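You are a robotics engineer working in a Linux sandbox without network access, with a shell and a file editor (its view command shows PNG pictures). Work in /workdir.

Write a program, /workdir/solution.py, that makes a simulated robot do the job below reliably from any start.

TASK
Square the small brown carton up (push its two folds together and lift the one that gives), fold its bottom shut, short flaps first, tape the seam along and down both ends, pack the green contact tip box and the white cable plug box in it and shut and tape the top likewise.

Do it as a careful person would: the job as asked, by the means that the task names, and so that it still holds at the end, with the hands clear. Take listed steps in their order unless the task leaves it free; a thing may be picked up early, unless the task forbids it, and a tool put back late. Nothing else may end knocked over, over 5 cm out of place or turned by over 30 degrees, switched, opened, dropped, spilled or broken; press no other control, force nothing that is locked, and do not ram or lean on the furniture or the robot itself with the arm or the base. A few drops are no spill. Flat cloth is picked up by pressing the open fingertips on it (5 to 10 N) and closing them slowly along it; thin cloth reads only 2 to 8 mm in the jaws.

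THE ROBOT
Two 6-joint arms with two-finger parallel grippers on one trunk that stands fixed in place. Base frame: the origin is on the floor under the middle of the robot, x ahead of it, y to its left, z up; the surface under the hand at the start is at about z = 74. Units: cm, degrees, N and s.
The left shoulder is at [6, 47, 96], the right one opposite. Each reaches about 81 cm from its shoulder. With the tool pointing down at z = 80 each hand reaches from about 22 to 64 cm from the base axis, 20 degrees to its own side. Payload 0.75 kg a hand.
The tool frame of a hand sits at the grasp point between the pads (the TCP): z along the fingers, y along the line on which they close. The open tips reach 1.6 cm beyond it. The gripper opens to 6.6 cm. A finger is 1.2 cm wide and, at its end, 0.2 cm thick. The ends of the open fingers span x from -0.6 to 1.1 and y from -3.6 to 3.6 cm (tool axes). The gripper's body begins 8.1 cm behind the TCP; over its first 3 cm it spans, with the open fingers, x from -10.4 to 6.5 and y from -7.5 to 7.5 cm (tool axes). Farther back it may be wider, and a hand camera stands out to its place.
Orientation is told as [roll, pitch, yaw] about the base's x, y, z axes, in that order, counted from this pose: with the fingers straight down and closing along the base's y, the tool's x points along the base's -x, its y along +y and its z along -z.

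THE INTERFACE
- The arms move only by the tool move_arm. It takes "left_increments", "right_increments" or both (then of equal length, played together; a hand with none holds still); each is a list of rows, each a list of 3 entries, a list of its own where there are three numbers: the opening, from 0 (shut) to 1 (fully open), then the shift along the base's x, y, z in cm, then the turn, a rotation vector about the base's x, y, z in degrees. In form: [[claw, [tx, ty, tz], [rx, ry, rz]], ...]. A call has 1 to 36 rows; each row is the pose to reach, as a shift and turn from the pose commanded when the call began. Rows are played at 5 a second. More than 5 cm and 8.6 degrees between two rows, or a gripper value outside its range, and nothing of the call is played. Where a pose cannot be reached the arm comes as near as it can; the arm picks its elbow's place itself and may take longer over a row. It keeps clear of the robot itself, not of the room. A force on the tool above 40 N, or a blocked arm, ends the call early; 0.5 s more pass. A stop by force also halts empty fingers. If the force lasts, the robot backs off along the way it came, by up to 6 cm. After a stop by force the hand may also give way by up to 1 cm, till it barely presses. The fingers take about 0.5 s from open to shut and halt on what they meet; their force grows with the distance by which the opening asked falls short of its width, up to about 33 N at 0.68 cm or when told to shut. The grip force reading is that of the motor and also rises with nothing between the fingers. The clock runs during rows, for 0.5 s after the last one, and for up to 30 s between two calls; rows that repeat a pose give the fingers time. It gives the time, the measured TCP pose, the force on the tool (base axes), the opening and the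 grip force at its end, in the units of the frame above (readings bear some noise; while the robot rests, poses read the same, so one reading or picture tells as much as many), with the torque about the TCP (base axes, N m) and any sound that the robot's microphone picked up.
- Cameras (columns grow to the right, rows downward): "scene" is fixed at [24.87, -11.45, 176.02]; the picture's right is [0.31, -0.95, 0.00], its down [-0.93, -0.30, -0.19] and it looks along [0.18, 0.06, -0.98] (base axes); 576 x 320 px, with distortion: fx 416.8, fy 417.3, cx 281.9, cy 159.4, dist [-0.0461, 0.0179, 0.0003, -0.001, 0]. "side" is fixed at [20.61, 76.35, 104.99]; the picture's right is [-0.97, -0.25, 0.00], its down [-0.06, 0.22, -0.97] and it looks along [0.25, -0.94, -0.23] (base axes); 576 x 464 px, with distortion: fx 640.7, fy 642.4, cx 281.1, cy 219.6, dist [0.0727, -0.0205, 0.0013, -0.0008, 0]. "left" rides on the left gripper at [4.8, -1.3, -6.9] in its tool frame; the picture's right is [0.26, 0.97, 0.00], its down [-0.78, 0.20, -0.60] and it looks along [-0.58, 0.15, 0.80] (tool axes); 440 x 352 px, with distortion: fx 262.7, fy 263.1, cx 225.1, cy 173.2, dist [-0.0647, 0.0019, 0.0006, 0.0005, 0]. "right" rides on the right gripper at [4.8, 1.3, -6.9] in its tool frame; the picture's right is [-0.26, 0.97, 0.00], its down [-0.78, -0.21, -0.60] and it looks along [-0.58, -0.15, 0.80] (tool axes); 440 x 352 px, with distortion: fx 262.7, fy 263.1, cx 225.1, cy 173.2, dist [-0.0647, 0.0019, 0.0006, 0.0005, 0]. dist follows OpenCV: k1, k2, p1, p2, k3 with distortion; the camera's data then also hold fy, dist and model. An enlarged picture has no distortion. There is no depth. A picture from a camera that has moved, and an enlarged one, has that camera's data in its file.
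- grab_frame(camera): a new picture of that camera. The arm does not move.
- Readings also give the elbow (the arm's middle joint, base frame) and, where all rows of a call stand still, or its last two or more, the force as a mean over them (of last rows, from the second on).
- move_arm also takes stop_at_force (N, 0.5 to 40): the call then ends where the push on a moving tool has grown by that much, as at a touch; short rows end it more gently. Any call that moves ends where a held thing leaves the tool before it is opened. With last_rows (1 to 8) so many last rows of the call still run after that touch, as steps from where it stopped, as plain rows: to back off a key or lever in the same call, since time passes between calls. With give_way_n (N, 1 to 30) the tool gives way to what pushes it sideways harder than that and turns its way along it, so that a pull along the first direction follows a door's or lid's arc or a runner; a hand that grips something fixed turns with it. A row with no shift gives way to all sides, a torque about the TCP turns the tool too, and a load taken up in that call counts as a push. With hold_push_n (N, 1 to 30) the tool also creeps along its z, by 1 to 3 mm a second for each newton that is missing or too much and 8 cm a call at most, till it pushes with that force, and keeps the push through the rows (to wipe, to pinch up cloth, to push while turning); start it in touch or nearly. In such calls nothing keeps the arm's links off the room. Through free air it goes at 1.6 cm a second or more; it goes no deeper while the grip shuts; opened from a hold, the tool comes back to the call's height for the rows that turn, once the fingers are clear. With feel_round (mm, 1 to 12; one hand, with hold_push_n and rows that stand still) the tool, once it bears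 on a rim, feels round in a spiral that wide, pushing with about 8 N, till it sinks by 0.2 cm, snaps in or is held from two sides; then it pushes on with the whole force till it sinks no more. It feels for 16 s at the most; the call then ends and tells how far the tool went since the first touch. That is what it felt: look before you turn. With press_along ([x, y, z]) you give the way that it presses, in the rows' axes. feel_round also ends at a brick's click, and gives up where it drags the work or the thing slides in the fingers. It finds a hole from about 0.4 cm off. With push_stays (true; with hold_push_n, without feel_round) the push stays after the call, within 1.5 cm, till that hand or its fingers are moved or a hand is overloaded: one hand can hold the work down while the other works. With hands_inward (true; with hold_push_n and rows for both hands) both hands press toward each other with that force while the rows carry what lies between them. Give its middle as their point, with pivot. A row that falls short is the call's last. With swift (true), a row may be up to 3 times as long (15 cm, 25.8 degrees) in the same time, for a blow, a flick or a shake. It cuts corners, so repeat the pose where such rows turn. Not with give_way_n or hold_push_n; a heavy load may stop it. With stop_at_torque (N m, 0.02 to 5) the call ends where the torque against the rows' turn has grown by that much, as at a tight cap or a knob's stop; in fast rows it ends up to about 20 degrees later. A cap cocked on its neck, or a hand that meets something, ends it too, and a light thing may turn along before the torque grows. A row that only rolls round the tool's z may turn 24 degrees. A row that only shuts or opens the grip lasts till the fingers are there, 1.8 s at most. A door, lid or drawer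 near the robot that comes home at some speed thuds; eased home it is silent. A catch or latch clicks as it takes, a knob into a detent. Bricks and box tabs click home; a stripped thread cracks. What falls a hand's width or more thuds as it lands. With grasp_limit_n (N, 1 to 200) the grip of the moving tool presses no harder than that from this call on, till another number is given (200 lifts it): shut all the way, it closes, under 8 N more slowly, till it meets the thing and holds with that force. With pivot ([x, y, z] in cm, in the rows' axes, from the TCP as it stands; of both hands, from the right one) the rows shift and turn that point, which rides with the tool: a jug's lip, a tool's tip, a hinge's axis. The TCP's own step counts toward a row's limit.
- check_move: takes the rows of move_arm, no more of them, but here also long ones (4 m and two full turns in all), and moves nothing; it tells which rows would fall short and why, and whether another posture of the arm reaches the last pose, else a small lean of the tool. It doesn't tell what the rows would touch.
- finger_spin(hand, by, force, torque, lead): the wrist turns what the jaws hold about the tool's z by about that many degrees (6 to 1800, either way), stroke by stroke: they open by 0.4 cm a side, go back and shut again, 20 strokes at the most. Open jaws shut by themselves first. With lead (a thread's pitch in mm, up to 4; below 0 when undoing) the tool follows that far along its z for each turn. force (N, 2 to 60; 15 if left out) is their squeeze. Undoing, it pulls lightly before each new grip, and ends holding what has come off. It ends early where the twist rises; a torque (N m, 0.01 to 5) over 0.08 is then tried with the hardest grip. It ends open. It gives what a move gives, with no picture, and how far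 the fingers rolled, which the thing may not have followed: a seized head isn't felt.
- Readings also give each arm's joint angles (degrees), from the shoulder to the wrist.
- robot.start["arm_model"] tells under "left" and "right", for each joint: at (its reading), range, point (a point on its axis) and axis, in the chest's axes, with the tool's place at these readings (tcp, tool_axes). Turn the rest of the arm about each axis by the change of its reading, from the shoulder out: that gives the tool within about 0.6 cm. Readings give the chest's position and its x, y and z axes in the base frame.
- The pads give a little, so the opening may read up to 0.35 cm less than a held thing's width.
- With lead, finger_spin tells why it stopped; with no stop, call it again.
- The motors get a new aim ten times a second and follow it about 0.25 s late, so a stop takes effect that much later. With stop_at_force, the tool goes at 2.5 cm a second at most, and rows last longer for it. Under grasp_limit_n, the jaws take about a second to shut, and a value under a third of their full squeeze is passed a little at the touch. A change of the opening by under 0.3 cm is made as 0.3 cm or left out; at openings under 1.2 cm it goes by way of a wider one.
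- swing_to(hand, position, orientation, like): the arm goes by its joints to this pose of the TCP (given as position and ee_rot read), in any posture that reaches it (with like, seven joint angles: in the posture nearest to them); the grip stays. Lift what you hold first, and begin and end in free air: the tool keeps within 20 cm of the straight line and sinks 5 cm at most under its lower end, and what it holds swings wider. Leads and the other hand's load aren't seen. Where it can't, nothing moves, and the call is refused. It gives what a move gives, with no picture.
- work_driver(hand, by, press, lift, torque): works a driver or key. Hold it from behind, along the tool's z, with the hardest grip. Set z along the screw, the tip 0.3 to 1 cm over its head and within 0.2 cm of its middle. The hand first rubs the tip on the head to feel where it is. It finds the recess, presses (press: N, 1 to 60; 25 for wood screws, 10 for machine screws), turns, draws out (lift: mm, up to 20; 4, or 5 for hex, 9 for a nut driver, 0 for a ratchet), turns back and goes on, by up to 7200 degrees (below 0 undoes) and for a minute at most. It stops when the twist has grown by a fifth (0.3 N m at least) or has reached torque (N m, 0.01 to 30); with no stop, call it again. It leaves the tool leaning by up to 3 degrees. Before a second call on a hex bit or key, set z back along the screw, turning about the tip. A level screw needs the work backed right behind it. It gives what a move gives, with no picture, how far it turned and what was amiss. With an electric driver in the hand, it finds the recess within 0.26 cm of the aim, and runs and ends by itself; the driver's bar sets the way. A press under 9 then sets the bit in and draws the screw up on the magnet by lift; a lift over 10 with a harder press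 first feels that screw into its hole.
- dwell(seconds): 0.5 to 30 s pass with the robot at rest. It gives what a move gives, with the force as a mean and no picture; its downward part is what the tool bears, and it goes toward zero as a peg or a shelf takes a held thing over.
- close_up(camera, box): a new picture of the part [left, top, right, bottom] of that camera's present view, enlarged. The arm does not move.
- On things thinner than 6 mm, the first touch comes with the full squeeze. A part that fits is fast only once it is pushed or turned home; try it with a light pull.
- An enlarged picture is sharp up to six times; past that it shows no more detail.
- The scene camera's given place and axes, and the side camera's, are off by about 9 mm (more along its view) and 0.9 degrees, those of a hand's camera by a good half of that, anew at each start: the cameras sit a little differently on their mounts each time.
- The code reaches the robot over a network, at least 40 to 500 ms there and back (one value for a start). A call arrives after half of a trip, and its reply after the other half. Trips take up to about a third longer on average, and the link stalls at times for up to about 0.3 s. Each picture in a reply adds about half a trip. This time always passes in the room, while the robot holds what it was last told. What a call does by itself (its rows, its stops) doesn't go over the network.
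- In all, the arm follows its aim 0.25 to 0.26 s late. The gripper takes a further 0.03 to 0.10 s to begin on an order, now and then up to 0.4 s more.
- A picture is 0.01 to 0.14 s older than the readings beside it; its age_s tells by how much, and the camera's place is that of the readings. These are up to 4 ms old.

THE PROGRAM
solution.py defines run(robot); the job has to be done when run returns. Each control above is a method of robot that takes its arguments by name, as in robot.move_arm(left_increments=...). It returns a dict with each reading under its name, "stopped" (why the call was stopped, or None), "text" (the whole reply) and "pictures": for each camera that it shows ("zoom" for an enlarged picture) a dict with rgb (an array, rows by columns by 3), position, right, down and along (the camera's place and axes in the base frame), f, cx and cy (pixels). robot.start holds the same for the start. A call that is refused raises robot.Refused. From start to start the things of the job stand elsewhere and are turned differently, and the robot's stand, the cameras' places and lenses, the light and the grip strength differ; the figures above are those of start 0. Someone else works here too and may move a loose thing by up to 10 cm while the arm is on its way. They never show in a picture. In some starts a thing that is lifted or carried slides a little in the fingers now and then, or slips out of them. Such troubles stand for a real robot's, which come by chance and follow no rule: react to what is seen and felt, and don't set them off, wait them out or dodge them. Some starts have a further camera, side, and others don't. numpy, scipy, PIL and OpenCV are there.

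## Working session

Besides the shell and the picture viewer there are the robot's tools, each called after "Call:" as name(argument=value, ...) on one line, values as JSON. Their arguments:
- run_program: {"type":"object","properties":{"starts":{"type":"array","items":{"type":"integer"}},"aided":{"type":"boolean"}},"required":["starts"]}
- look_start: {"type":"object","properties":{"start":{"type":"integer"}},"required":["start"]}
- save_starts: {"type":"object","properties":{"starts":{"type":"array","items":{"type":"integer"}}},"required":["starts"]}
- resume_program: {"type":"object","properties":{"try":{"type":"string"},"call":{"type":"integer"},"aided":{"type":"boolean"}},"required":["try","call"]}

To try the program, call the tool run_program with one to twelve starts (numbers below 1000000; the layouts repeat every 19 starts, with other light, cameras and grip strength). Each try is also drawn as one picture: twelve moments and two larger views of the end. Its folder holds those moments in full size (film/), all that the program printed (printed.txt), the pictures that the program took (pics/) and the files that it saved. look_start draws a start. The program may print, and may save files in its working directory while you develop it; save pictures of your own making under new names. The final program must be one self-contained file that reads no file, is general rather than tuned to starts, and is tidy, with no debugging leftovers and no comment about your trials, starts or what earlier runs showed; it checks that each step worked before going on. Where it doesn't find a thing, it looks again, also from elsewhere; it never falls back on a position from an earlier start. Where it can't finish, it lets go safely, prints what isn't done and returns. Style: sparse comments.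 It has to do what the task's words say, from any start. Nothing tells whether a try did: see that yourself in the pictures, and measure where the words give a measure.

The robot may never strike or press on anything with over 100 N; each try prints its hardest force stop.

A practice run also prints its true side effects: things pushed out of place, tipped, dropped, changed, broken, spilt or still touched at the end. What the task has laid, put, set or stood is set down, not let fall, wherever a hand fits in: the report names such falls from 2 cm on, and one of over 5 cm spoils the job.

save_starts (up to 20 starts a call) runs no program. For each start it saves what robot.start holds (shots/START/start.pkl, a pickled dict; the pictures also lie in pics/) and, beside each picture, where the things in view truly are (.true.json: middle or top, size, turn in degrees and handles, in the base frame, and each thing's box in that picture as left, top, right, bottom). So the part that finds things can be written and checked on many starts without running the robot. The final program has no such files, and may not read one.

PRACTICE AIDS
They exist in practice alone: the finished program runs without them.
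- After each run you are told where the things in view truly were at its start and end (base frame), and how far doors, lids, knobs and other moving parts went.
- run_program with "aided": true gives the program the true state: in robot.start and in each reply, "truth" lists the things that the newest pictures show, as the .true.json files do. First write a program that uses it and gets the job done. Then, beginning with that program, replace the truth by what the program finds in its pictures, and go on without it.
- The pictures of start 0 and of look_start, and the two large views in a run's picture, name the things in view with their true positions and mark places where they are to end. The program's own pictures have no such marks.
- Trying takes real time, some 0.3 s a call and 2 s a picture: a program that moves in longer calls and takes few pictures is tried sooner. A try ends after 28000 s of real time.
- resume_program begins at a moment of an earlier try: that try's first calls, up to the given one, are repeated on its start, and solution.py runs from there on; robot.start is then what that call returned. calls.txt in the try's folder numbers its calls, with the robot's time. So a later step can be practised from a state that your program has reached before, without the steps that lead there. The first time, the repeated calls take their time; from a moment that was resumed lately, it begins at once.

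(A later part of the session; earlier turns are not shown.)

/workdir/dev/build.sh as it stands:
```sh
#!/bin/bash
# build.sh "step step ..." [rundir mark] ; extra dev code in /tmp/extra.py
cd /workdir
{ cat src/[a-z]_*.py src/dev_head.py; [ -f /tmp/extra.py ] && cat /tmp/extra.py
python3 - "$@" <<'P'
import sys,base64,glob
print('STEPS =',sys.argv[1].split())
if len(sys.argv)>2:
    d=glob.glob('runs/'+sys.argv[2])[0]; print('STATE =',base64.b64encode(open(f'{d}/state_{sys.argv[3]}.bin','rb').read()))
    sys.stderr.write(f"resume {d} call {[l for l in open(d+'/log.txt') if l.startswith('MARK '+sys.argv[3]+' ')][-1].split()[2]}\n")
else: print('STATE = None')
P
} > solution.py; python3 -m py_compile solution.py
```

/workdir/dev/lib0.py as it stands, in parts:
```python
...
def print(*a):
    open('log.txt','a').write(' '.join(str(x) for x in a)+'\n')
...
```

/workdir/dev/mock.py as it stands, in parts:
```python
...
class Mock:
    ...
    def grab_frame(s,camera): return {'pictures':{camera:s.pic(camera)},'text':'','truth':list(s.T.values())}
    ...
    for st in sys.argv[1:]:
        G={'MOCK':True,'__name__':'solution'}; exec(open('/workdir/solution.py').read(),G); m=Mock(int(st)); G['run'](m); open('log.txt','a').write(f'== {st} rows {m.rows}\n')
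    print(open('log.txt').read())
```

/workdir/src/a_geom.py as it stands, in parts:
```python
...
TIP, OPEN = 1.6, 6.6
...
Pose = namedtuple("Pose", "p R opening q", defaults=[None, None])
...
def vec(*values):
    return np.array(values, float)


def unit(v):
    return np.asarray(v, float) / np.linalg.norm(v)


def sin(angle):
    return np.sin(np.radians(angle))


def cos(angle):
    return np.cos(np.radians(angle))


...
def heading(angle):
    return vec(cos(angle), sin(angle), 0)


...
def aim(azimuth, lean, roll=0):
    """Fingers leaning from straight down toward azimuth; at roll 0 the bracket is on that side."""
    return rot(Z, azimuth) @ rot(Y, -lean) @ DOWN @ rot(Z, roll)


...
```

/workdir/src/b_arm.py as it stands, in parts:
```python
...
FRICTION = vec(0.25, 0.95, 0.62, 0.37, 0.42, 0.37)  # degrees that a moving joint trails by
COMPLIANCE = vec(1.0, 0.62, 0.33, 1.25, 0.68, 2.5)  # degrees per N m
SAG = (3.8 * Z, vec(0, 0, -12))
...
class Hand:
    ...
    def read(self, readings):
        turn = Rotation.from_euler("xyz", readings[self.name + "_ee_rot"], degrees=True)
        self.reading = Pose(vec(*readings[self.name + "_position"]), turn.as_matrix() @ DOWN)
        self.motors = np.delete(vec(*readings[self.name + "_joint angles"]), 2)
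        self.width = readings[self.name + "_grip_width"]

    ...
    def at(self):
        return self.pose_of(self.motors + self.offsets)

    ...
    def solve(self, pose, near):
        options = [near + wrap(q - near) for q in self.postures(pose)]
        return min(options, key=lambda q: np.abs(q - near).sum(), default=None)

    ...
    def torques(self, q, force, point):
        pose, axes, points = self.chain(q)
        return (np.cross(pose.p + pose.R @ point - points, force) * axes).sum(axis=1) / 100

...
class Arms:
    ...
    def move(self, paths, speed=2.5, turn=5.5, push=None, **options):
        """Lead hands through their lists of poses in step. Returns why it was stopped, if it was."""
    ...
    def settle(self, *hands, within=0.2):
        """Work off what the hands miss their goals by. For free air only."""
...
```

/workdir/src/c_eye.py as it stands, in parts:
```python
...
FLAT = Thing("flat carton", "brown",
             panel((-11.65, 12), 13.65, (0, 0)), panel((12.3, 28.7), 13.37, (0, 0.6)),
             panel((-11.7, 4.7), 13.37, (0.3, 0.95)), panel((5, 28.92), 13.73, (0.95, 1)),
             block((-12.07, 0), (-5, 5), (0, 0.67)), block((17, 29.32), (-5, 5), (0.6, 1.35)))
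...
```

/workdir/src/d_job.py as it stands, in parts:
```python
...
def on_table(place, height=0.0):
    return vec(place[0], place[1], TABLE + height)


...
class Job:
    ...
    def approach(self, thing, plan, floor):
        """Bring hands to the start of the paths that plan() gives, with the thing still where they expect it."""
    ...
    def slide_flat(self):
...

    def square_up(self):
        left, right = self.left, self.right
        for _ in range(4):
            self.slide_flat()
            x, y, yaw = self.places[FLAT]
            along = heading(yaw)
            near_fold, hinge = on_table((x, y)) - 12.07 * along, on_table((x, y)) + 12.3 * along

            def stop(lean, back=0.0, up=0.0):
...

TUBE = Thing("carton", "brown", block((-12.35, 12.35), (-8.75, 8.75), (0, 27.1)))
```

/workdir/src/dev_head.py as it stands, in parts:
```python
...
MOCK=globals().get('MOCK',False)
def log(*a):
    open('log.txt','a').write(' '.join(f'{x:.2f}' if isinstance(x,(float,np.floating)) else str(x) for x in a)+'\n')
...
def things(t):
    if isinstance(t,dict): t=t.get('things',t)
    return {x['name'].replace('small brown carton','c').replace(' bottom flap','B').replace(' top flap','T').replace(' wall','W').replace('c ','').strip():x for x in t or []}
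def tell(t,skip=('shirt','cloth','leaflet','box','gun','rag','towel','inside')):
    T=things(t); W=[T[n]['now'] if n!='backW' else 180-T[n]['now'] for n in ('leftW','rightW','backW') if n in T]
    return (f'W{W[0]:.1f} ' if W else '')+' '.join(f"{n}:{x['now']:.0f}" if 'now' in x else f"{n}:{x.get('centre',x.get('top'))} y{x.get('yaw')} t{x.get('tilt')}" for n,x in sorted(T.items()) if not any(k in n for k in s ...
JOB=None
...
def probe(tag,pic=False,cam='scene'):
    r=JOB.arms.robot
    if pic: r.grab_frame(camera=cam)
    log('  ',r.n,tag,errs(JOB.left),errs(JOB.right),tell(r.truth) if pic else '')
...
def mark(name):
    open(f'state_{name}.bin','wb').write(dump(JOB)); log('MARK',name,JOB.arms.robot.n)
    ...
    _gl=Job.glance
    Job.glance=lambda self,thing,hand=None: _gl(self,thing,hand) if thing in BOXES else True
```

```bash
cd /workdir && cat runs/004_start0/log.txt runs/004_start0/printed.txt 2>/dev/null | cut -c1-230 | sed -n 25,40p;  grep -h "left wall turns" -r runs/00[5-9]* runs/010* 2>/dev/null | head -3; for r in 005_start0 008_start17 009_start17 010_start14; do echo "=== $r"; cat runs/$r/log.txt runs/$r/printed.txt 2>/dev/null | grep -v ">>" | sed 's/er=\[[^]]*\]//; s/backB[^;]*;//; s/backT[^;]*;//; s/front[^;]*;//g; s/inside[^;]*;//;s/left[BT][^;]*;//g; s/right[BT][^;]*;//g' | cut -c1-120 | tail -14; done
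```

```text
-0.5 t=14.1 l p=[46.44  5.7  75.56] e=[0.44 1.3  0.26] er=[ 0.3  1.2 -0.3] F=[-9.4 14.9  8.2] w=6.61
-0.5 t=14.1 r p=[ 46.18 -37.21  75.84] e=[-0.17 -1.61  0.54] er=[-0.1  1.1 -0.2] F=[ -5.3 -12.    8.7] w=6.55
MARK pressed 15 {"left": [[45.9996, 4.3996, 75.3], [[0.0, 1.0, 0.0], [0.939693, -0.0, -0.34202], [-0.34202, 0.0, -0.939693]], 1], "right": [[46.3487, -35.5989, 75.3], [[-0.0, -1.0, 0.0], [-0.939693, 0.0, 0.34202], [-0.34202, 0.0, 
 TRUTH backB:0.0; backT:0.0; backW:178.0; c:[46.2, -7.2, 74.2] yaw-90.0 tilt0; frontB:0.0; frontT:0.0; inside:[41.7, -7.2, 82.8] yaw-90.0 tiltNone; leftB:0.0; leftT:0.0; leftW:2.0
20 t=16.6 l p=[46.51  5.75 75.57] e=[0.51 1.35 0.27] er=[ 0.6  1.  -0.7] F=[-6.6 15.7  8.9] w=6.61
20 t=16.6 r p=[ 45.56 -36.81  78.93] e=[-0.78 -2.24 -1.42] er=[-1.2  2.7  1.4] F=[ -0.9 -14.8  -3.2] w=6.61
 TRUTH backB:0.0; backT:0.0; backW:178.0; c:[46.1, -7.1, 75.1] yaw-91.0 tilt4; frontB:0.0; frontT:0.0; inside:[41.6, -6.4, 83.7] yaw-91.0 tiltNone; leftB:0.0; leftT:0.0; leftW:2.0
45 t=19.3 l p=[46.73  6.09 75.55] e=[0.73 1.69 0.25] er=[ 0.8  1.1 -0.8] F=[-6.4 19.7 13.2] w=6.61
45 t=19.3 r p=[ 46.39 -34.07  84.44] e=[ 0.08 -3.45 -0.42] er=[-2.   1.5  0.5] F=[ -4.6 -25.5   9.9] w=6.61
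 TRUTH backB:0.0; backT:0.0; backW:147.6; c:[46.4, -6.9, 74.2] yaw-90.0 tilt0; frontB:0.1; frontT:0.0; inside:[42.0, -6.9, 82.8] yaw-90.0 tiltNone; leftB:0.0; leftT:0.0; leftW:32.5; rightB:-0.0
  >> ['stops so far: 1', 'stopped in row 8 (right hand): the arm was blocked (hand on something outside); the commanded pose is now the measured one']
  stopped: stopped in row 8 (right hand): the arm was blocked (hand on something outside); the commanded pose is now the measured one
90 t=21.5 l p=[46.96  6.37 75.56] e=[0.96 1.97 0.26] er=[ 1.   1.2 -0.1] F=[ 3.  -0.2  0.2] w=6.58
90 t=21.5 r p=[ 48.66 -32.29  87.17] e=[0. 0. 0.] er=[0. 0. 0.] F=[-0.3 -2.3  0.5] w=6.61
 TRUTH backB:0.0; backT:0.0; backW:137.5; c:[47.4, -6.6, 74.2] yaw-87.0 tilt0; frontB:0.1; frontT:0.0; inside:[43.0, -6.8, 82.9] yaw-87.0 tiltNone; leftB:0.0; leftT:0.0; leftW:42.5; rightB:-0.0; rightW:42.5
=== 005_start0
 t=13.2 l p=[47.08  5.6  76.07] e=[0.09 0.2  1.07]  F=[-3.6  4.3 10.1] w=5.31
 t=13.2 r p=[ 47.26 -26.52  85.78] e=[-0.01 -0.42  0.39]  F=[ 0.5 -0.9  1.6] w=5.31
 TRUTH   backW:178.0; c:[46.3, -6.3, 74.2] yaw-91.0 tilt0;      leftW:2.0
 t=15.7 l p=[47.07  5.58 76.09] e=[0.08 0.18 1.09]  F=[-3.7  4.1 10.6] w=5.31
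 t=15.7 r p=[ 46.52 -20.49  86.28] e=[-0.69 -0.39 -0.72]  F=[-3.4 -1.  -0.5] w=5.31
 TRUTH   backW:178.0; c:[46.3, -6.3, 74.2] yaw-91.0 tilt0;      leftW:2.0
MARK 90 9 {"left": [[46.9909, 5.3995, 75.0], [[-0.0, 1.0, 0.0], [0.669131, 0.0, -0.743145], [-0.743145, 0.0, -0.669131]]
 t=18.4 l p=[47.08  5.55 76.09] e=[0.09 0.15 1.09]  F=[-3.6  4.   9.9] w=5.31
 t=18.4 r p=[ 46.91 -29.46  86.22] e=[-0.39  0.09 -1.  ]  F=[ 5.   0.2 -4.2] w=5.31
 TRUTH   backW:178.0; c:[46.3, -6.3, 74.2] yaw-91.0 tilt0;      leftW:2.0
 TRUTH   backW:178.0; c:[46.3, -6.4, 74.2] yaw-91.0 tilt0;      leftW:2.0
 t=31.8 l p=[47.11  5.45 76.11] e=[0.12 0.05 1.11]  F=[-1.   2.8 10.4] w=5.31
 t=31.8 r p=[ 46.94 -39.35  87.58] e=[-0.44  0.2   0.36]  F=[-4.8  0.9  2.2] w=5.31
 TRUTH   backW:178.0; c:[46.3, -6.4, 74.2] yaw-91.0 tilt0;      leftW:2.0
=== 008_start17
74.5 t=31.1 r p=[ 51.56 -29.47  94.55] e=[0.28 0.13 1.82]  F=[-0.1 -1.2 10.1] w=2.28 q=[  2  18   0 108  77  54  25]
 TRUTH c:[50.3, -22.3, 74.2] yaw-85.0 tilt0; red tape gun:[56.2, -27.9, 90.7] yaw6.0 tilt90
MARK down 16 {"left": [[45.0, -13.0, 74.0], [[-0.385118, 0.838671, 0.385118], [0.593029, 0.544639, -0.59303], [-0.707106
2 t=33.0 r p=[ 49.67 -29.42  93.51] e=[0.39 0.18 0.78]  F=[5.9 0.6 6.2] w=2.46 q=[  2  17   0 113  78  54  22]
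4 t=34.6 r p=[ 47.67 -29.54  93.42] e=[0.39 0.06 0.69]  F=[5.9 0.2 4.5] w=2.49 q=[  2  14   0 118  79  53  20]
 TRUTH c:[50.3, -22.3, 74.2] yaw-85.0 tilt0; red tape gun:[52.5, -28.0, 90.2] yaw4.0 tilt87
8 t=37.3 r p=[ 43.65 -29.7   93.39] e=[ 0.37 -0.1   0.66]  F=[ 5.9 -0.7  4.1] w=2.49 q=[  2   8   0 127  82  53  16]
12 t=39.6 r p=[ 39.58 -29.58  93.31] e=[0.3  0.02 0.58]  F=[ 5.6 -0.2  3.7] w=2.49 q=[  3   2   0 135  84  52  13]
 TRUTH c:[50.3, -22.3, 74.2] yaw-85.0 tilt0; red tape gun:[44.5, -28.1, 90.2] yaw4.0 tilt87
MARK laid 22 {"left": [[45.0, -13.0, 74.0], [[-0.385118, 0.838671, 0.385118], [0.593029, 0.544639, -0.59303], [-0.707106
lift t=43.9 r p=[ 37.18 -29.83  99.15] e=[-0.1  -0.23 -1.08]  F=[ 1.7 -0.5 -8.5] w=2.16 q=[  3 -10   0 134  71  55  36]
 TRUTH c:[50.3, -22.3, 74.2] yaw-85.0 tilt0; red tape gun:[41.1, -28.9, 94.2] yaw3.0 tilt90
lift t=46.6 r p=[ 33.33 -29.66  99.89] e=[ 0.05 -0.06 -0.34]  F=[ 5.6 -0.3 -5.1] w=2.16 q=[  4 -19   0 140  71  55  38]
 TRUTH c:[50.3, -22.3, 74.2] yaw-85.0 tilt0; red tape gun:[37.2, -28.8, 95.0] yaw4.0 tilt90
=== 009_start17
75 t=39.7 r p=[ 60.22 -33.78  90.41] e=[-1.71  0.82  1.86]  F=[-10.9   0.2   9. ] w=2.4 q=[ -3  66   0  27  56 107 111]
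  IK? right (0, 'reach')
74 t=40.8 r p=[ 60.42 -33.64  90.33] e=[-1.51  0.96  2.78]  F=[ 8.8 -1.7 19.1] w=2.46 q=[ -3  67   0  27  56 106 110]
 TRUTH c:[50.3, -22.3, 74.2] yaw-85.0 tilt0; red tape gun:[57.4, -33.6, 84.1] yaw-178.0 tilt88
  IK? right (0, 'reach')
3 t=44.3 r p=[ 55.02 -33.55  90.25] e=[-1.61  1.05  0.69]  F=[8.6 0.9 8.4] w=2.64 q=[-3 45  0 68 53 90 90]
 TRUTH c:[50.3, -22.3, 74.2] yaw-85.0 tilt0; red tape gun:[52.1, -33.7, 84.3] yaw-177.0 tilt83
8 t=49.4 r p=[ 45.84 -33.85  92.99] e=[-1.37  0.75  0.94]  F=[ 8.2 -0.1  6.2] w=2.61 q=[ -4  20   0 105  56  74  64]
 TRUTH c:[50.3, -22.3, 74.2] yaw-85.0 tilt0; red tape gun:[44.9, -33.9, 86.8] yaw-174.0 tilt86
lift t=54.5 r p=[ 41.89 -34.   100.74] e=[-1.41  0.6  -0.41]  F=[ 6.2 -0.8 -4.6] w=2.19 q=[ -5   3   0 112  56  75  62]
 TRUTH c:[50.3, -22.3, 74.2] yaw-85.0 tilt0; red tape gun:[43.6, -33.4, 94.3] yaw24.0 tilt91
down t=59.2 r p=[ 42.52 -33.35  96.71] e=[-0.78  1.25  4.56]  F=[ 0.9  1.2 31.9] w=2.37 q=[ -5   6   0 119  65  67  48]
back t=64.8 r p=[ 53.15 -33.84  93.07] e=[-2.15  0.76  0.92]  F=[-12.   -0.5   6. ] w=3.0 q=[-4 28  0 91 58 71 61]
 TRUTH c:[54.0, -19.7, 74.2] yaw-66.0 tilt0; red tape gun:[52.6, -34.7, 87.5] yaw-149.0 tilt76
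=== 010_start14
 TRUTH   backW:178.0;      leftW:2.0; rightB:0.0
  stopped: stopped in row 9 (right hand): the arm was blocked (hand on something outside); the commanded pose is now the
 t=18.8 l p=[48.98 -5.75 75.79] e=[1.26 1.   1.19]  F=[-2.1  3.5  2.4] w=5.3
 t=18.8 r p=[ 53.19 -48.19  84.68] e=[0. 0. 0.]  F=[ 6.6 -3.4 -2.5] w=5.3
 TRUTH   backW:178.0;      leftW:2.0; rightB:0.0
  stopped: stopped in row 11 (right hand): the arm was blocked (hand on something outside); the commanded pose is now th
 t=21.5 l p=[49.82 -4.88 75.83] e=[2.1  1.87 1.23]  F=[ 0.7 -0.4  0.2] w=5.3
 t=21.5 r p=[ 53.33 -47.4   86.08] e=[0. 0. 0.]  F=[-2.1  0.6  0. ] w=5.3
 TRUTH   backW:178.0;      leftW:2.0; rightB:-0.0
MARK 90 15 {"left": [[47.7228, -6.7477, 74.6], [[-0.110616, 0.987688, 0.110616], [0.698401, 0.156434, -0.698401], [-0.70
 t=23.6 l p=[50.76 -4.02 75.8 ] e=[3.04 2.73 1.2 ]  F=[-2.7 13.7  6.9] w=5.33
 t=23.6 r p=[ 53.56 -46.58  86.52] e=[ 0.45 -5.81 -0.7 ]  F=[  6.6 -25.6   2.9] w=5.25
 TRUTH   backW:178.0;      leftW:2.0; rightB:-0.0
 TRUTH   backW:178.0;      leftW:2.0; rightB:-0.0
```

```bash
cd /workdir && python3 - <<'P'
p='/workdir/src/d_job.py'; s=open(p).read()
i=s.index("    def square_up(self):"); j=s.index("TUBE = Thing")
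s=s[:i]+'''    def stop_fold(self, lean, back=0.0, up=0.0):
        """The left fingertips on the table at the near fold."""
        along, R = heading(self.places[FLAT][2]), aim(self.places[FLAT][2], lean)
        return Pose(on_table(self.places[FLAT], up) - (12.07 + back) * along - R @ vec(0.5, 0, TIP), R, 4.0)

    def cup_fold(self, angle, back=0.0, up=0.0):
        """The far fold between the right fingers, with the end walls raised by the angle."""
        along, R = heading(self.places[FLAT][2]), aim(self.places[FLAT][2] + 180, 35 + min(angle / 12, 5), 90)
        fold = on_table(self.places[FLAT], up) + (12.3 + back + 17 * cos(angle)) * along + 17 * sin(angle) * Z
        return Pose(fold + R @ vec(0, 1.8 * np.sign(R[2, 1]), -0.8), R, 3.6)

    def square_up(self):
        left, right, stop, cup = self.left, self.right, self.stop_fold, self.cup_fold
        self.slide_flat()
        self.approach(FLAT, lambda: {left: [stop(10, 2, 5), stop(10), stop(50)],
                                     right: [cup(0, 2.5, 5), cup(0), cup(60), cup(150)]}, 82)
        along = heading(self.places[FLAT][2])
        self.arms.move({left: stop(10, 1.2, 1), right: cup(0, 1.8, 2.2)})
        self.arms.settle(left, right)
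        self.arms.move({left: stop(10, 1.2), right: cup(0, 1.8, 1.2)}, 0.6)
        self.arms.move({left: stop(10), right: cup(0, 0.3, 1.2)}, 0.6, push={left: (-2 * Z, TIP * Z)})
        probe("in"+F())
        for angle, force, lean in ((4, 6, 10), (14, 8, 10), (18, 16, 10), (22, 20, 10), (35, 16, 10), (45, 12, 10), (50, 11, 50), (70, 9, 50), (93, 8, 50)):
            chord = unit((24 + 17 * cos(angle)) * along + 17 * sin(angle) * Z)
            push = {left: (force * chord[:2] @ along[:2] * along - 4 * Z, TIP * Z), right: (-force * chord, TIP * Z)}
            self.arms.move({left: [stop(lean)] * 2, right: [cup(angle)] * 2}, 1.2, push=push)
            probe(f"{angle} {F()}", True, 'side')
        self.arms.move({left: [stop(50, 5, 3), stop(50, 16, 6)]})
        self.arms.move({right: [cup(angle) for angle in (110, 125, 138)]}, 1.0, push={right: (-8 * Z - 4 * along, TIP * Z)})
        probe("over"+F(), True, 'side')
        self.arms.move({right: [cup(angle, 1, 3.5) for angle in (130, 110, 90)] + [cup(90, 7, 7)]}, 1.2)
        probe("free", True, 'side')


'''+s[j:]
open(p,'w').write(s)
P
cat >> src/dev_head.py <<'P'
def F():
    r=JOB.arms.robot.last; return f" F l{vec(*r['left_ft_force']).round()} r{vec(*r['right_ft_force']).round()}"
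P
rm /tmp/extra.py; dev/build.sh "square_up" 044_start0 slide_flat
```

```text
resume runs/044_start0 call 76
```

Call:
resume_program(try="044_start0", call=76, aided=true)

```text
start 0: the program ran to its end; ended at 184 s after 31 calls; force stops 3, the hardest at 41 N; side effects: none; picture: runs/045_start0/film.png
truly, at the start (base frame, cm): small brown carton middle [46.1, -7.1, 74.2], turned -90.0 degrees; green contact tip box middle [40.8, 17.8, 75.7], turned 77.0 degrees; small brown carton inside top [41.7, -7.1, 82.8], turned -90.0 degrees; white cable plug box middle [56.5, 21.0, 76.2], turned -20.0 degrees; small brown carton left bottom flap middle [37.1, -3.7, 74.9], turned to 0.0 degrees (shut 90.0, open 0.0); small brown carton left wall middle [46.1, -3.6, 74.9], turned to 2.0 degrees (shut 90.0, open 0.0); small brown carton front bottom flap middle [36.8, -7.2, 74.2], turned to 0.0 degrees (shut 90.0, open 0.0); small brown carton back bottom flap middle [36.9, -24.2, 75.2], turned to 0.0 degrees (shut 90.0, open 0.0); small brown carton left top flap middle [55.1, -3.5, 74.9], turned to 0.0 degrees (shut 90.0, open 0.0); folded orange t-shirt middle [51.0, 46.6, 76.9], turned -89.0 degrees; folded orange t-shirt middle [51.6, 45.8, 74.9], turned -91.0 degrees; small brown carton back wall middle [46.3, -24.1, 75.2], turned to 178.0 degrees (shut 90.0, open 0.0); small brown carton front top flap middle [55.5, -7.1, 74.2], turned to 0.0 degrees (shut 90.0, open 0.0)
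truly, at the end (base frame, cm): small brown carton middle [42.4, 2.8, 74.2], turned -91.0 degrees; green contact tip box middle [35.4, 23.9, 75.7], turned 77.0 degrees; small brown carton inside top [38.0, 2.9, 82.8], turned -91.0 degrees; white cable plug box middle [53.0, 21.6, 76.2], turned -14.0 degrees; small brown carton left wall middle [42.5, 6.3, 74.9], turned to 2.0 degrees (shut 90.0, open 0.0); small brown carton left top flap middle [51.5, 6.2, 74.8], turned to 0.3 degrees (shut 90.0, open 0.0); small brown carton left bottom flap middle [33.5, 6.5, 74.8], turned to 0.2 degrees (shut 90.0, open 0.0); small brown carton front top flap middle [51.8, 2.7, 74.2], turned to -0.0 degrees (shut 90.0, open 0.0); small brown carton front bottom flap middle [33.0, 3.0, 74.2], turned to 0.0 degrees (shut 90.0, open 0.0); small brown carton back wall middle [42.2, -14.2, 75.2], turned to 178.0 degrees (shut 90.0, open 0.0); small brown carton back top flap middle [51.6, -14.3, 75.1], turned to 0.4 degrees (shut 90.0, open 0.0); small brown carton back bottom flap middle [32.8, -14.0, 75.1], turned to 0.4 degrees (shut 90.0, open 0.0); folded orange t-shirt middle [51.6, 45.8, 74.9], turned -91.0 degrees; folded orange t-shirt middle [51.0, 46.6, 76.9], turned -89.0 degrees; carton leaflet middle [75.2, -23.2, 87.3], turned -93.0 degrees; red tape gun middle [46.1, -54.4, 76.9], turned 8.0 degrees
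truly, parts that move: small brown carton left bottom flap turns from 90 (shut) to 0 (open) degrees: 0 at the start, -0.1 to 0.2 on the way, 0.2 at the end; small brown carton left wall turns from 90 (shut) to 0 (open) degrees: 2 at the start, 2 to 15.2 on the way, 2 at the end; small brown carton front bottom flap turns from 90 (shut) to 0 (open) degrees: 0 at the start, 0 to 0.7 on the way, 0 at the end; small brown carton back bottom flap turns from 90 (shut) to 0 (open) degrees: 0 at the start, 0 to 0.4 on the way, 0.4 at the end; small brown carton left top flap turns from 90 (shut) to 0 (open) degrees: 0 at the start, 0 to 0.3 on the way, 0.3 at the end; small brown carton back wall turns from 90 (shut) to 0 (open) degrees: 178 at the start, 164.8 to 178 on the way, 178 at the end; small brown carton front top flap turns from 90 (shut) to 0 (open) degrees: 0 at the start, 0 to 0.2 on the way, -0 at the end; small brown carton right wall turns from 90 (shut) to 0 (open) degrees: 2 at the start, 2 to 15.2 on the way, 2 at the end
```

```bash
cd /workdir && cat runs/045*/log.txt | cut -c1-200
```

```text
  see 79 flat  [ 42.15  -5.82 -89.53] [ 0.05 -0.32 -0.53]
   84 in F l[-11.  16.  13.] r[-2. -0.  3.] l[ 0.09  0.66 -0.  ] r[ 0.1  -0.   -0.02] 
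   86 4  F l[-2. 20. 14.] r[ -2. -17.   3.] l[-0.04  0.38  0.05] r[-0.05 -0.07 -0.19] W2.0 c:[42.1, -5.7, 74.2] y-89.0 t0
   88 14  F l[-4. 24. 10.] r[  4. -15.  -3.] l[-0.52 -0.33  0.06] r[-0.83  0.57 -0.39] W2.0 c:[41.7, -6.3, 75.5] y-90.0 t6
   90 18  F l[-3. 36. 12.] r[  1. -28.  -0.] l[-0.49 -0.35  0.07] r[-0.91  0.78 -0.42] W2.0 c:[41.7, -6.3, 75.9] y-90.0 t8
  >> 91 stopped in row 2 (left hand): the force on the tool passed its limit at 40 N (the readings are from after the stop); the commanded pose is now the measured one
   92 22  F l[0. 0. 0.] r[ 1. -0.  3.] l[0. 0. 0.] r[0. 0. 0.] W2.0 c:[41.8, -6.3, 76.2] y-90.0 t10
   94 35  F l[ 9. 20. -2.] r[ -0. -25.   6.] l[-0.57 -0.68  0.04] r[-0.65  1.48  0.18] W2.0 c:[41.7, -6.3, 77.9] y-90.0 t18
   96 45  F l[ 6. 10. -4.] r[ -1. -14.   4.] l[-0.95 -1.05  0.07] r[-0.67  1.35  0.06] W2.0 c:[41.4, -6.4, 78.8] y-89.0 t23
   98 50  F l[ 2. 12.  2.] r[ -2. -14.   3.] l[-1.27 -1.35  0.32] r[-0.73  1.3   0.09] W2.0 c:[41.2, -6.2, 79.6] y-89.0 t24
   100 70  F l[2. 7. 3.] r[ -2. -23.  14.] l[-1.05 -1.13  0.35] r[ 0.01 -0.13  0.78] W13.8 c:[41.4, -5.8, 80.1] y-88.0 t27
  >> 101 stopped in row 3 (right hand): the force on the tool passed its limit at 41 N (the readings are from after the stop); the commanded pose is now the measured one
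   102 93  F l[-2.  3.  5.] r[ 4. -4.  4.] l[0. 0. 0.] r[0. 0. 0.] W14.6 c:[41.7, -5.6, 80.1] y-87.0 t27
  >> 103 stopped in row 3 (right hand): the held thing left the tool; the commanded pose is now the measured one
  >> 104 stopped in row 14 (right hand): the force on the tool passed its limit at 40 N (the readings are from after the stop); the commanded pose is now the measured one
   105 over F l[-3.  5.  4.] r[3. 0. 1.] l[ 1.4   1.59 -0.07] r[0. 0. 0.] W2.0 c:[43.0, 3.7, 80.1] y-87.0 t30
   107 free l[1.4  1.41 0.35] r[-0.44  0.05  0.64] W2.0 c:[42.4, 2.8, 74.2] y-91.0 t0
MARK square_up 107
```

```bash
cd /workdir && cat >> src/dev_head.py <<'P'
def rec(tag=''):
    r=JOB.arms.robot.last
    for h in (JOB.left,JOB.right):
        q=h.solve(h.command,h.motors)
        if q is not None: open('dq.txt','a').write(json.dumps([h.name,str(tag),(q-h.motors).tolist(),h.motors.tolist(),list(r[h.name+'_ft_force']),list(r[h.name+'_moment']),h.lag.tolist()])+'\n')
P
sed -i 's/^COMPLIANCE = vec(1.0,/COMPLIANCE = vec(0.33,/' src/b_arm.py
cat > /tmp/extra.py <<'P'
def exp():
    self=JOB; left, right, stop = self.left, self.right, self.stop_fold
    def lift(angle,lean,back=0,up=0):
        along, R = heading(self.places[FLAT][2]), aim(self.places[FLAT][2] + 180, lean)
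        fold = on_table(self.places[FLAT], up) + (12.3 + back + 17 * cos(angle)) * along + (17 * sin(angle)+.6) * Z
        return Pose(fold - R @ vec(-0.6, 0, 0.7), R, 5.0)
    self.approach(FLAT, lambda: {left: [stop(10, 2, 5), stop(10), stop(50)], right: [lift(0,15, 2.5, 5), lift(0,15), lift(90,-25), lift(140,-30)]}, 82)
    along = heading(self.places[FLAT][2])
    self.arms.move({left: stop(10, 1.2, 1), right: lift(0,15, 1.5, 1.6)})
    self.arms.settle(left, right)
    self.arms.move({left: stop(10, 1.2,.2), right: lift(0,15, 1.5, .6)}, 0.6); rec()
    self.arms.move({left: stop(10,0,.2), right: lift(0,15, 0, .6)}, 0.6); rec()
    probe("in"+F()); mark('in')
    for angle, force, lean,rl in ((2,3,10,15),(2, 6, 10,15), (12, 7, 10,12), (16, 10, 10,10), (20, 12, 10,8), (24, 14, 10,5),(35, 13, 10,0), (45, 10, 10,-5), (50, 9, 50,-10), (70, 8, 50,-18), (93, 7, 50,-25)):
        chord = unit((24 + 17 * cos(angle)) * along + 17 * sin(angle) * Z)
        push = {left: (force * chord[:2] @ along[:2] * along - 2 * Z, TIP * Z), right: (-force * chord, TIP * Z)}
        if self.arms.move({left: [stop(lean)] * 2, right: [lift(angle,rl)] * 2}, 1.2, push=push): return
        rec(angle); probe(f"{angle} {F()}", True, 'side')
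    self.arms.move({left: [stop(50, 5, 3), stop(50, 16, 6)]})
    self.arms.move({right: [lift(angle,-30) for angle in (110, 125, 138)]}, 1.0, push={right: (-6 * Z - 3 * along, TIP * Z)})
    probe("over"+F(), True, 'side')
    self.arms.move({right: [lift(angle,-25, 1, 1) for angle in (130, 110, 90)] + [lift(90,-25, 7, 7)]}, 1.2)
    probe("free", True, 'side')
P
dev/build.sh "exp" 044_start0 slide_flat
```

```text
resume runs/044_start0 call 76
```

Call:
resume_program(try="044_start0", call=76, aided=true)

```text
start 0: the program ran to its end; ended at 149 s after 0 calls; force stops 0; side effects: none; picture: runs/046_start0/film.png
truly, at the start (base frame, cm): small brown carton middle [46.1, -7.1, 74.2], turned -90.0 degrees; green contact tip box middle [40.8, 17.8, 75.7], turned 77.0 degrees; small brown carton inside top [41.7, -7.1, 82.8], turned -90.0 degrees; white cable plug box middle [56.5, 21.0, 76.2], turned -20.0 degrees; small brown carton left bottom flap middle [37.1, -3.7, 74.9], turned to 0.0 degrees (shut 90.0, open 0.0); small brown carton left wall middle [46.1, -3.6, 74.9], turned to 2.0 degrees (shut 90.0, open 0.0); small brown carton front bottom flap middle [36.8, -7.2, 74.2], turned to 0.0 degrees (shut 90.0, open 0.0); small brown carton back bottom flap middle [36.9, -24.2, 75.2], turned to 0.0 degrees (shut 90.0, open 0.0); small brown carton left top flap middle [55.1, -3.5, 74.9], turned to 0.0 degrees (shut 90.0, open 0.0); folded orange t-shirt middle [51.0, 46.6, 76.9], turned -89.0 degrees; folded orange t-shirt middle [51.6, 45.8, 74.9], turned -91.0 degrees; small brown carton back wall middle [46.3, -24.1, 75.2], turned to 178.0 degrees (shut 90.0, open 0.0); small brown carton front top flap middle [55.5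, -7.1, 74.2], turned to 0.0 degrees (shut 90.0, open 0.0)
truly, at the end (base frame, cm): small brown carton middle [42.1, -5.5, 74.2], turned -89.0 degrees; green contact tip box middle [35.4, 23.9, 75.7], turned 77.0 degrees; small brown carton inside top [37.6, -5.6, 82.8], turned -89.0 degrees; white cable plug box middle [53.0, 21.6, 76.2], turned -14.0 degrees; small brown carton back wall middle [42.3, -22.5, 75.2], turned to 178.0 degrees (shut 90.0, open 0.0); small brown carton back bottom flap middle [33.0, -22.7, 75.2], turned to 0.0 degrees (shut 90.0, open 0.0); small brown carton left wall middle [42.0, -2.0, 74.9], turned to 2.0 degrees (shut 90.0, open 0.0); small brown carton back top flap middle [51.7, -22.3, 75.2], turned to 0.0 degrees (shut 90.0, open 0.0); small brown carton front bottom flap middle [32.7, -5.7, 74.2], turned to 0.1 degrees (shut 90.0, open 0.0); small brown carton front top flap middle [51.4, -5.4, 74.2], turned to 0.1 degrees (shut 90.0, open 0.0); small brown carton left bottom flap middle [33.0, -2.2, 74.9], turned to 0.0 degrees (shut 90.0, open 0.0); small brown carton left top flap middle [51.0, -1.9, 74.9], turned to 0.0 degrees (shut 90.0, open 0.0); carton leaflet middle [75.2, -23.2, 87.3], turned -93.0 degrees; red tape gun middle [46.1, -54.4, 76.9], turned 8.0 degrees; folded orange t-shirt middle [51.0, 46.6, 76.9], turned -89.0 degrees
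truly, parts that move: small brown carton left bottom flap turns from 90 (shut) to 0 (open) degrees: 0 at the start, 0 to 0 on the way, 0 at the end; small brown carton left wall turns from 90 (shut) to 0 (open) degrees: 2 at the start, 2 to 2 on the way, 2 at the end; small brown carton front bottom flap turns from 90 (shut) to 0 (open) degrees: 0 at the start, 0 to 0.1 on the way, 0.1 at the end; small brown carton back bottom flap turns from 90 (shut) to 0 (open) degrees: 0 at the start, 0 to 0 on the way, 0 at the end; small brown carton left top flap turns from 90 (shut) to 0 (open) degrees: 0 at the start, 0 to 0 on the way, 0 at the end; small brown carton back wall turns from 90 (shut) to 0 (open) degrees: 178 at the start, 178 to 178 on the way, 178 at the end; small brown carton front top flap turns from 90 (shut) to 0 (open) degrees: 0 at the start, 0 to 0.1 on the way, 0.1 at the end; small brown carton back top flap turns from 90 (shut) to 0 (open) degrees: 0 at the start, 0 to 0 on the way, 0 at the end
```

```bash
cd /workdir && cat runs/046*/log.txt | cut -c1-200; cat > dev/dq.py <<'P'
exec(open('/workdir/dev/env.py').read())
for f in sys.argv[1:]:
  for l in open(f):
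    n,t,dq,q,Fo,M,lag=json.loads(l); h=HL if n=='left' else HR
    print(n[0],t,'dq',np.array(dq),'tau',-h.torques(np.array(q),np.array(Fo),TIP*Z).round(1))
P
python3 dev/dq.py runs/046*/dq.txt | sort -s -k1,1
```

```text
FAILED the right hand cannot reach [ 42. -38.  80.]Traceback (most recent call last):
  File "/workdir/dev/dq.py", line 3, in <module>
    for l in open(f):
             ~~~~^^^
FileNotFoundError: [Errno 2] No such file or directory: 'runs/046*/dq.txt'
```

```bash
cd /workdir && python3 - <<'P'
p='/workdir/dev/mock.py'; s=open(p).read()
s=s.replace("m=Mock(int(st)); G['run'](m)","""m=Mock(int(st))
        if G.get('STATE'):
            j=G['restore'](m,G['base64'].b64decode(G['STATE']))
            for h in (j.left,j.right): m.p[h.name]=h.command; m.q[h.name]=h.motors
        G['run'](m)""")
open(p,'w').write(s)
p='/workdir/src/d_job.py'; s=open(p).read()
i=s.index("        along, R = heading(self.places[FLAT][2]), aim(self.places[FLAT][2] + 180, 35"); j=s.index("    def square_up")
s=s[:i]+'''        lean, opening = np.interp(angle, (35, 80), (14, 40)), np.interp(angle, (35, 80), (OPEN, 3.6))
        along, R = heading(self.places[FLAT][2]), aim(self.places[FLAT][2] + 180, lean, 90)
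        fold = on_table(self.places[FLAT], up + 1.1) + (12.3 + back + 17 * cos(angle)) * along + (17 * sin(angle) - angle / 120) * Z
        return Pose(fold + R @ vec(0, opening / 2 * np.sign(R[2, 1]), -0.8), R, opening)

'''+s[j:]
i=s.index("        self.arms.move({left: stop(10, 1.2, 1)"); j=s.index("        self.arms.move({left: [stop(50, 5, 3)")
s=s[:i]+'''        self.arms.move({left: stop(10, 1.2, 1), right: cup(0, 1.5, 1)})
        self.arms.settle(left, right)
        self.arms.move({left: stop(10, 1.2, 0.2), right: cup(0, 1.5)}, 0.6); rec()
        self.arms.move({left: stop(10, 0, 0.2), right: cup(0)}, 0.6); rec()
        probe("in"+F())
        for angle, force, lean in ((2, 3, 10), (2, 6, 10), (10, 7, 10), (13, 10, 10), (16, 12, 10), (20, 14, 10), (26, 14, 10), (35, 13, 10), (45, 10, 10), (50, 9, 50), (70, 8, 50), (93, 7, 50)):
            chord = unit((24 + 17 * cos(angle)) * along + 17 * sin(angle) * Z)
            push = {left: (force * chord[:2] @ along[:2] * along - 2 * Z, TIP * Z), right: (-force * chord, TIP * Z)}
            if self.arms.move({left: [stop(lean)] * 2, right: [cup(angle)] * 2}, 1.2, push=push): return
            rec(angle); probe(f"{angle} {F()}", True, 'side')
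'''+s[j:]
s=s.replace("push={right: (-8 * Z - 4 * along","push={right: (-6 * Z - 3 * along")
open(p,'w').write(s)
P
cat >> dev/build.sh <<'P'
if [ -z "$NOMOCK" ]; then st=${ST:-$(echo "${2:-start0}" | sed 's/.*start//')}; python3 dev/mock.py $((st%19)) 2>&1 | grep -v "^  \|^MARK\|^$" | cut -c1-200 | awk '!/^MOCK/ || n++<3' | tail -15; fi
P
rm /tmp/extra.py; dev/build.sh "square_up" 044_start0 slide_flat
```

```text
FAILED Traceback (most recent call last):
TypeError: <lambda>() takes from 2 to 3 positional arguments but 4 were given
== 0 rows 48resume runs/044_start0 call 76
```

```bash
cd /workdir && sed -i 's/Job.glance=lambda self,thing,hand=None: _gl(self,thing,hand) if thing in BOXES else True/Job.glance=lambda self,thing,*h: _gl(self,thing,*h) if thing in BOXES and not STATE else True/' src/dev_head.py && dev/build.sh "square_up" 044_start0 slide_flat
```

```text
== 0 rows 206resume runs/044_start0 call 76
```

Call:
resume_program(try="044_start0", call=76, aided=true)

```text
start 0: the program ran to its end; ended at 173 s after 27 calls; force stops 0; side effects: sp carton left is still touched; sp carton right is still touched; picture: runs/047_start0/film.png
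truly, at the start (base frame, cm): small brown carton middle [46.1, -7.1, 74.2], turned -90.0 degrees; green contact tip box middle [40.8, 17.8, 75.7], turned 77.0 degrees; small brown carton inside top [41.7, -7.1, 82.8], turned -90.0 degrees; white cable plug box middle [56.5, 21.0, 76.2], turned -20.0 degrees; small brown carton left bottom flap middle [37.1, -3.7, 74.9], turned to 0.0 degrees (shut 90.0, open 0.0); small brown carton left wall middle [46.1, -3.6, 74.9], turned to 2.0 degrees (shut 90.0, open 0.0); small brown carton front bottom flap middle [36.8, -7.2, 74.2], turned to 0.0 degrees (shut 90.0, open 0.0); small brown carton back bottom flap middle [36.9, -24.2, 75.2], turned to 0.0 degrees (shut 90.0, open 0.0); small brown carton left top flap middle [55.1, -3.5, 74.9], turned to 0.0 degrees (shut 90.0, open 0.0); folded orange t-shirt middle [51.0, 46.6, 76.9], turned -89.0 degrees; folded orange t-shirt middle [51.6, 45.8, 74.9], turned -91.0 degrees; small brown carton back wall middle [46.3, -24.1, 75.2], turned to 178.0 degrees (shut 90.0, open 0.0); small brown carton front top flap middle [55.5, -7.1, 74.2], turned to 0.0 degrees (shut 90.0, open 0.0)
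truly, at the end (base frame, cm): small brown carton middle [42.2, -4.9, 79.5], turned -89.0 degrees; green contact tip box middle [35.4, 23.9, 75.7], turned 77.0 degrees; small brown carton inside top [37.7, -1.1, 87.3], turned -89.0 degrees; white cable plug box middle [53.0, 21.6, 76.2], turned -14.0 degrees; small brown carton back wall middle [42.4, -19.7, 88.0], turned to 178.0 degrees (shut 90.0, open 0.0); small brown carton left wall middle [42.2, -1.5, 78.6], turned to 2.0 degrees (shut 90.0, open 0.0); small brown carton right bottom flap middle [33.4, -23.2, 89.0], turned to -0.0 degrees (shut 90.0, open 0.0); small brown carton back top flap middle [51.8, -19.6, 88.0], turned to 0.0 degrees (shut 90.0, open 0.0); small brown carton back bottom flap middle [33.0, -19.8, 88.0], turned to 0.0 degrees (shut 90.0, open 0.0); small brown carton left bottom flap middle [33.2, -1.6, 78.6], turned to 0.0 degrees (shut 90.0, open 0.0); small brown carton left top flap middle [51.1, -1.4, 78.5], turned to -0.0 degrees (shut 90.0, open 0.0); small brown carton front bottom flap middle [32.8, -5.0, 79.6], turned to 0.1 degrees (shut 90.0, open 0.0); small brown carton front top flap middle [51.6, -4.8, 79.5], turned to 0.1 degrees (shut 90.0, open 0.0); red tape gun middle [46.1, -54.4, 76.9], turned 8.0 degrees; carton leaflet middle [75.2, -23.2, 87.3], turned -93.0 degrees; folded orange t-shirt middle [51.6, 45.8, 74.9], turned -91.0 degrees
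truly, parts that move: small brown carton left bottom flap turns from 90 (shut) to 0 (open) degrees: 0 at the start, 0 to 0 on the way, 0 at the end; small brown carton left wall turns from 90 (shut) to 0 (open) degrees: 2 at the start, 2 to 2.1 on the way, 2 at the end; small brown carton front bottom flap turns from 90 (shut) to 0 (open) degrees: 0 at the start, 0 to 0.1 on the way, 0.1 at the end; small brown carton back bottom flap turns from 90 (shut) to 0 (open) degrees: 0 at the start, 0 to 0 on the way, 0 at the end; small brown carton left top flap turns from 90 (shut) to 0 (open) degrees: 0 at the start, 0 to 0 on the way, -0 at the end; small brown carton back wall turns from 90 (shut) to 0 (open) degrees: 178 at the start, 178 to 178 on the way, 178 at the end; small brown carton front top flap turns from 90 (shut) to 0 (open) degrees: 0 at the start, 0 to 0.1 on the way, 0.1 at the end; small brown carton back top flap turns from 90 (shut) to 0 (open) degrees: 0 at the start, 0 to 0 on the way, 0 at the end
```

```bash
cd /workdir && cat runs/047*/log.txt | cut -c1-200; python3 dev/dq.py runs/047*/dq.txt | sort -s -k1,1
```

```text
  see 79 flat  [ 42.11  -5.72 -89.58] [ 0.01 -0.22 -0.58]
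   84 in F l[-6.  8.  2.] r[-5. -5.  3.] l[-0.02  0.29  0.04] r[ 0.22 -0.1  -0.08] 
   86 2  F l[-6. 13.  9.] r[ 2. -8. -5.] l[0.24 0.12 0.2 ] r[ 0.27 -0.22 -0.32] W2.0 c:[42.3, -5.8, 74.3] y-90.0 t0
   88 2  F l[-6. 18.  9.] r[  1. -11.  -4.] l[0.28 0.08 0.16] r[ 0.23 -0.28 -0.2 ] W2.0 c:[42.3, -5.9, 74.3] y-90.0 t1
   90 10  F l[-5. 18.  7.] r[ -1. -12.  -4.] l[0.33 0.03 0.21] r[ 0.36 -0.44 -0.22] W2.0 c:[42.3, -5.9, 75.0] y-90.0 t4
   92 13  F l[-3. 20.  9.] r[  1. -17.  -3.] l[0.36 0.1  0.12] r[ 0.36 -0.5  -0.22] W2.0 c:[42.4, -5.9, 75.2] y-90.0 t5
   94 16  F l[-4. 20.  6.] r[ -1. -19.  -3.] l[0.36 0.06 0.12] r[ 0.38 -0.68 -0.24] W2.0 c:[42.4, -5.9, 75.4] y-90.0 t6
   96 20  F l[-4. 23.  6.] r[  0. -22.  -2.] l[0.35 0.04 0.13] r[ 0.47 -0.88 -0.31] W2.0 c:[42.4, -5.8, 75.8] y-90.0 t8
   98 26  F l[-4. 24.  7.] r[ -0. -28.  -0.] l[0.42 0.1  0.13] r[ 0.6  -1.29 -0.37] W2.0 c:[42.5, -5.8, 76.2] y-89.0 t10
   100 35  F l[-3. 23.  5.] r[  1. -28.   2.] l[0.52 0.14 0.13] r[ 1.18 -2.12 -0.27] W2.0 c:[42.7, -5.6, 76.9] y-89.0 t13
   102 45  F l[-4. 24. 11.] r[  1. -32.   6.] l[0.71 0.42 0.12] r[ 1.35 -2.84 -0.07] W2.1 c:[42.9, -5.1, 77.6] y-89.0 t17
  >> 103 stopped in row 8 (right hand): the held thing left the tool; the commanded pose is now the measured one
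MARK square_up 103
l  dq [ 0.07 -0.24 -0.1   0.18 -0.59 -0.21] tau [ 0.2  2.7  0.3  0.  -0.7  0. ]
l  dq [ 0.36 -0.34 -0.71 -0.   -0.11  0.35] tau [ 0.5 -1.2 -3.1  0.3 -2.  -0. ]
l 2 dq [ 0.72 -0.04 -0.29  0.72 -1.03  0.27] tau [ 2.2  1.7 -2.8  0.8 -2.8  0. ]
l 2 dq [ 1.07 -0.43 -0.46  1.18 -1.22  0.27] tau [ 3.9  1.  -3.9  1.4 -3.3 -0. ]
l 10 dq [ 1.19 -0.53 -0.45  1.33 -1.31  0.27] tau [ 4.3  0.2 -4.1  1.5 -3.2 -0. ]
l 13 dq [ 1.64 -0.92 -0.71  1.69 -1.6   0.37] tau [ 5.7  1.2 -3.7  1.9 -3.2  0. ]
l 16 dq [ 1.87 -1.11 -0.89  1.9  -1.68  0.47] tau [ 5.8 -0.4 -4.7  2.  -3.4 -0. ]
l 20 dq [ 2.1  -1.31 -1.06  2.1  -1.87  0.47] tau [ 6.7 -0.9 -5.5  2.3 -3.8  0. ]
l 26 dq [ 2.18 -1.3  -1.05  2.08 -1.86  0.47] tau [ 7.  -0.6 -5.5  2.4 -4.  -0. ]
l 35 dq [ 2.15 -1.18 -0.95  1.9  -1.65  0.07] tau [ 7.1 -1.3 -5.4  2.4 -3.7 -0. ]
l 45 dq [ 2.08 -0.87 -0.67  1.62 -1.55  0.07] tau [ 7.1  1.6 -4.4  2.4 -3.9 -0. ]
r  dq [ 0.03 -0.23  0.21  0.4  -0.21 -0.64] tau [ 0.2  1.3  0.9 -0.1  0.2  0. ]
r  dq [ 0.45 -0.21 -0.89  0.01 -0.14  0.4 ] tau [ 1.  -0.  -2.   0.5 -1.   0. ]
r 2 dq [ 0.92 -2.67 -0.72  0.61  0.64  0.59] tau [ 3.1 -1.9 -1.   1.   0.4  0. ]
r 2 dq [ 1.28 -2.55 -0.83  1.48  0.36  0.09] tau [ 4.1 -2.2 -1.9  1.4  0.2  0. ]
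r 10 dq [ 1.76 -2.62 -0.68  1.42  0.15  0.31] tau [ 4.3 -2.5 -2.9  1.7 -0.3 -0. ]
r 13 dq [ 2.28 -2.62 -0.77  1.78 -0.01  0.73] tau [ 6.3 -1.7 -2.3  2.4  0.  -0. ]
r 16 dq [ 2.64 -2.52 -0.89  2.51  0.02  0.17] tau [ 7.  -2.3 -3.3  2.8 -0.4  0. ]
r 20 dq [ 3.2  -2.41 -1.14  2.73  0.34  0.51] tau [ 8.3 -1.7 -3.1  3.2 -0.4 -0. ]
r 26 dq [ 3.79 -2.34 -1.07  2.87  0.03  0.88] tau [10.1 -1.4 -3.6  4.1 -0.7  0. ]
r 35 dq [ 4.86 -2.07 -0.83  3.04  0.06  0.96] tau [10.6 -0.3 -2.6  4.3 -0.6 -0. ]
r 45 dq [ 4.37 -1.31 -0.83  4.86  0.15  0.81] tau [12.3  1.9 -1.1  4.8 -0.2 -0. ]
```

```bash
cd /workdir && sed -i 's/^COMPLIANCE = vec(0.33, 0.62, 0.33, 1.25, 0.68, 2.5)/COMPLIANCE = vec(0.31, 0.55, 0.3, 0.78, 0.5, 1.5)/' src/b_arm.py && cat > /tmp/extra.py <<'P'
def exp():
    self=JOB; left, right, stop = self.left, self.right, self.stop_fold
    def lift(h,lean,back=0,up=0):
        along, R = heading(self.places[FLAT][2]), aim(self.places[FLAT][2] + 180, lean)
        fold = on_table(self.places[FLAT], up) + (12.1 + back + np.sqrt(17**2-h*h)) * along + (h+1) * Z
        return Pose(fold - R @ vec(-0.6, 0, 1.0 if lean<0 else .9), R, 5.0)
    for ll,rl in ((13,-15),(20,-15),(13,20),(20,20),(5,-15),(13,-25)):
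        self.approach(FLAT, lambda: {left: [stop(ll, 2, 3), stop(ll)], right: [lift(0,rl, 2.5, 3), lift(0,rl)]}, 77)
        along = heading(self.places[FLAT][2])
        self.arms.move({left: stop(ll, 1, 1), right: lift(0,rl, 1.2, 1)})
        self.arms.settle(left, right)
        self.arms.move({left: stop(ll, .3,0), right: lift(0,rl, 1.2, 0)}, 0.6,push={left:(-4*Z,TIP*Z)})
        out=''
        for h, force in ((0,5),(2,6),(3,10),(3.5,15),(4,20)):
            push = {left: (force *along - 4 * Z, TIP * Z), right: (-force * along+.5*Z, TIP * Z)}
            if self.arms.move({left: [stop(ll)] * 2, right: [lift(h,rl)] * 2}, 1.2, push=push): break
            if h>2:
                self.arms.robot.grab_frame(camera='side'); T=things(self.arms.robot.truth); r=self.arms.robot.last
                out+=f" | {r['left_ft_force'][1]:.0f},{r['right_ft_force'][1]:.0f} {tell(self.arms.robot.truth).split()[0]} t{T['c']['tilt'] if 'c' in T else ''} lz{left.at.p[2]-left.goal.p[2]:.2f}"
        log(ll,rl,out)
        self.arms.move({left: [stop(ll)] * 2, right: [lift(0,rl)] * 2}, 1.2, push={left:(2*along-2*Z,TIP*Z),right:(-2*along,TIP*Z)})
        self.arms.move({left: [stop(ll,1,.3),stop(ll,2,3)], right: [lift(0,rl,1.5,.2),lift(0,rl,2.5,3)]})
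P
dev/build.sh "exp" 044_start0 slide_flat
```

```text
13 -15  | 0,0 W2.0 t0 lz0.63 | 0,0 W2.0 t0 lz1.31 | 0,0 W2.0 t0 lz1.99
20 -15  | 0,0 W2.0 t0 lz0.61 | 0,0 W2.0 t0 lz1.27 | 0,0 W2.0 t0 lz1.94
13 20  | 0,0 W2.0 t0 lz0.60 | 0,0 W2.0 t0 lz1.27 | 0,0 W2.0 t0 lz1.96
20 20  | 0,0 W2.0 t0 lz0.61 | 0,0 W2.0 t0 lz1.27 | 0,0 W2.0 t0 lz1.94
5 -15  | 0,0 W2.0 t0 lz0.59 | 0,0 W2.0 t0 lz1.26 | 0,0 W2.0 t0 lz1.94
13 -25  | 0,0 W2.0 t0 lz0.63 | 0,0 W2.0 t0 lz1.31 | 0,0 W2.0 t0 lz1.99
== 0 rows 468resume runs/044_start0 call 76
```

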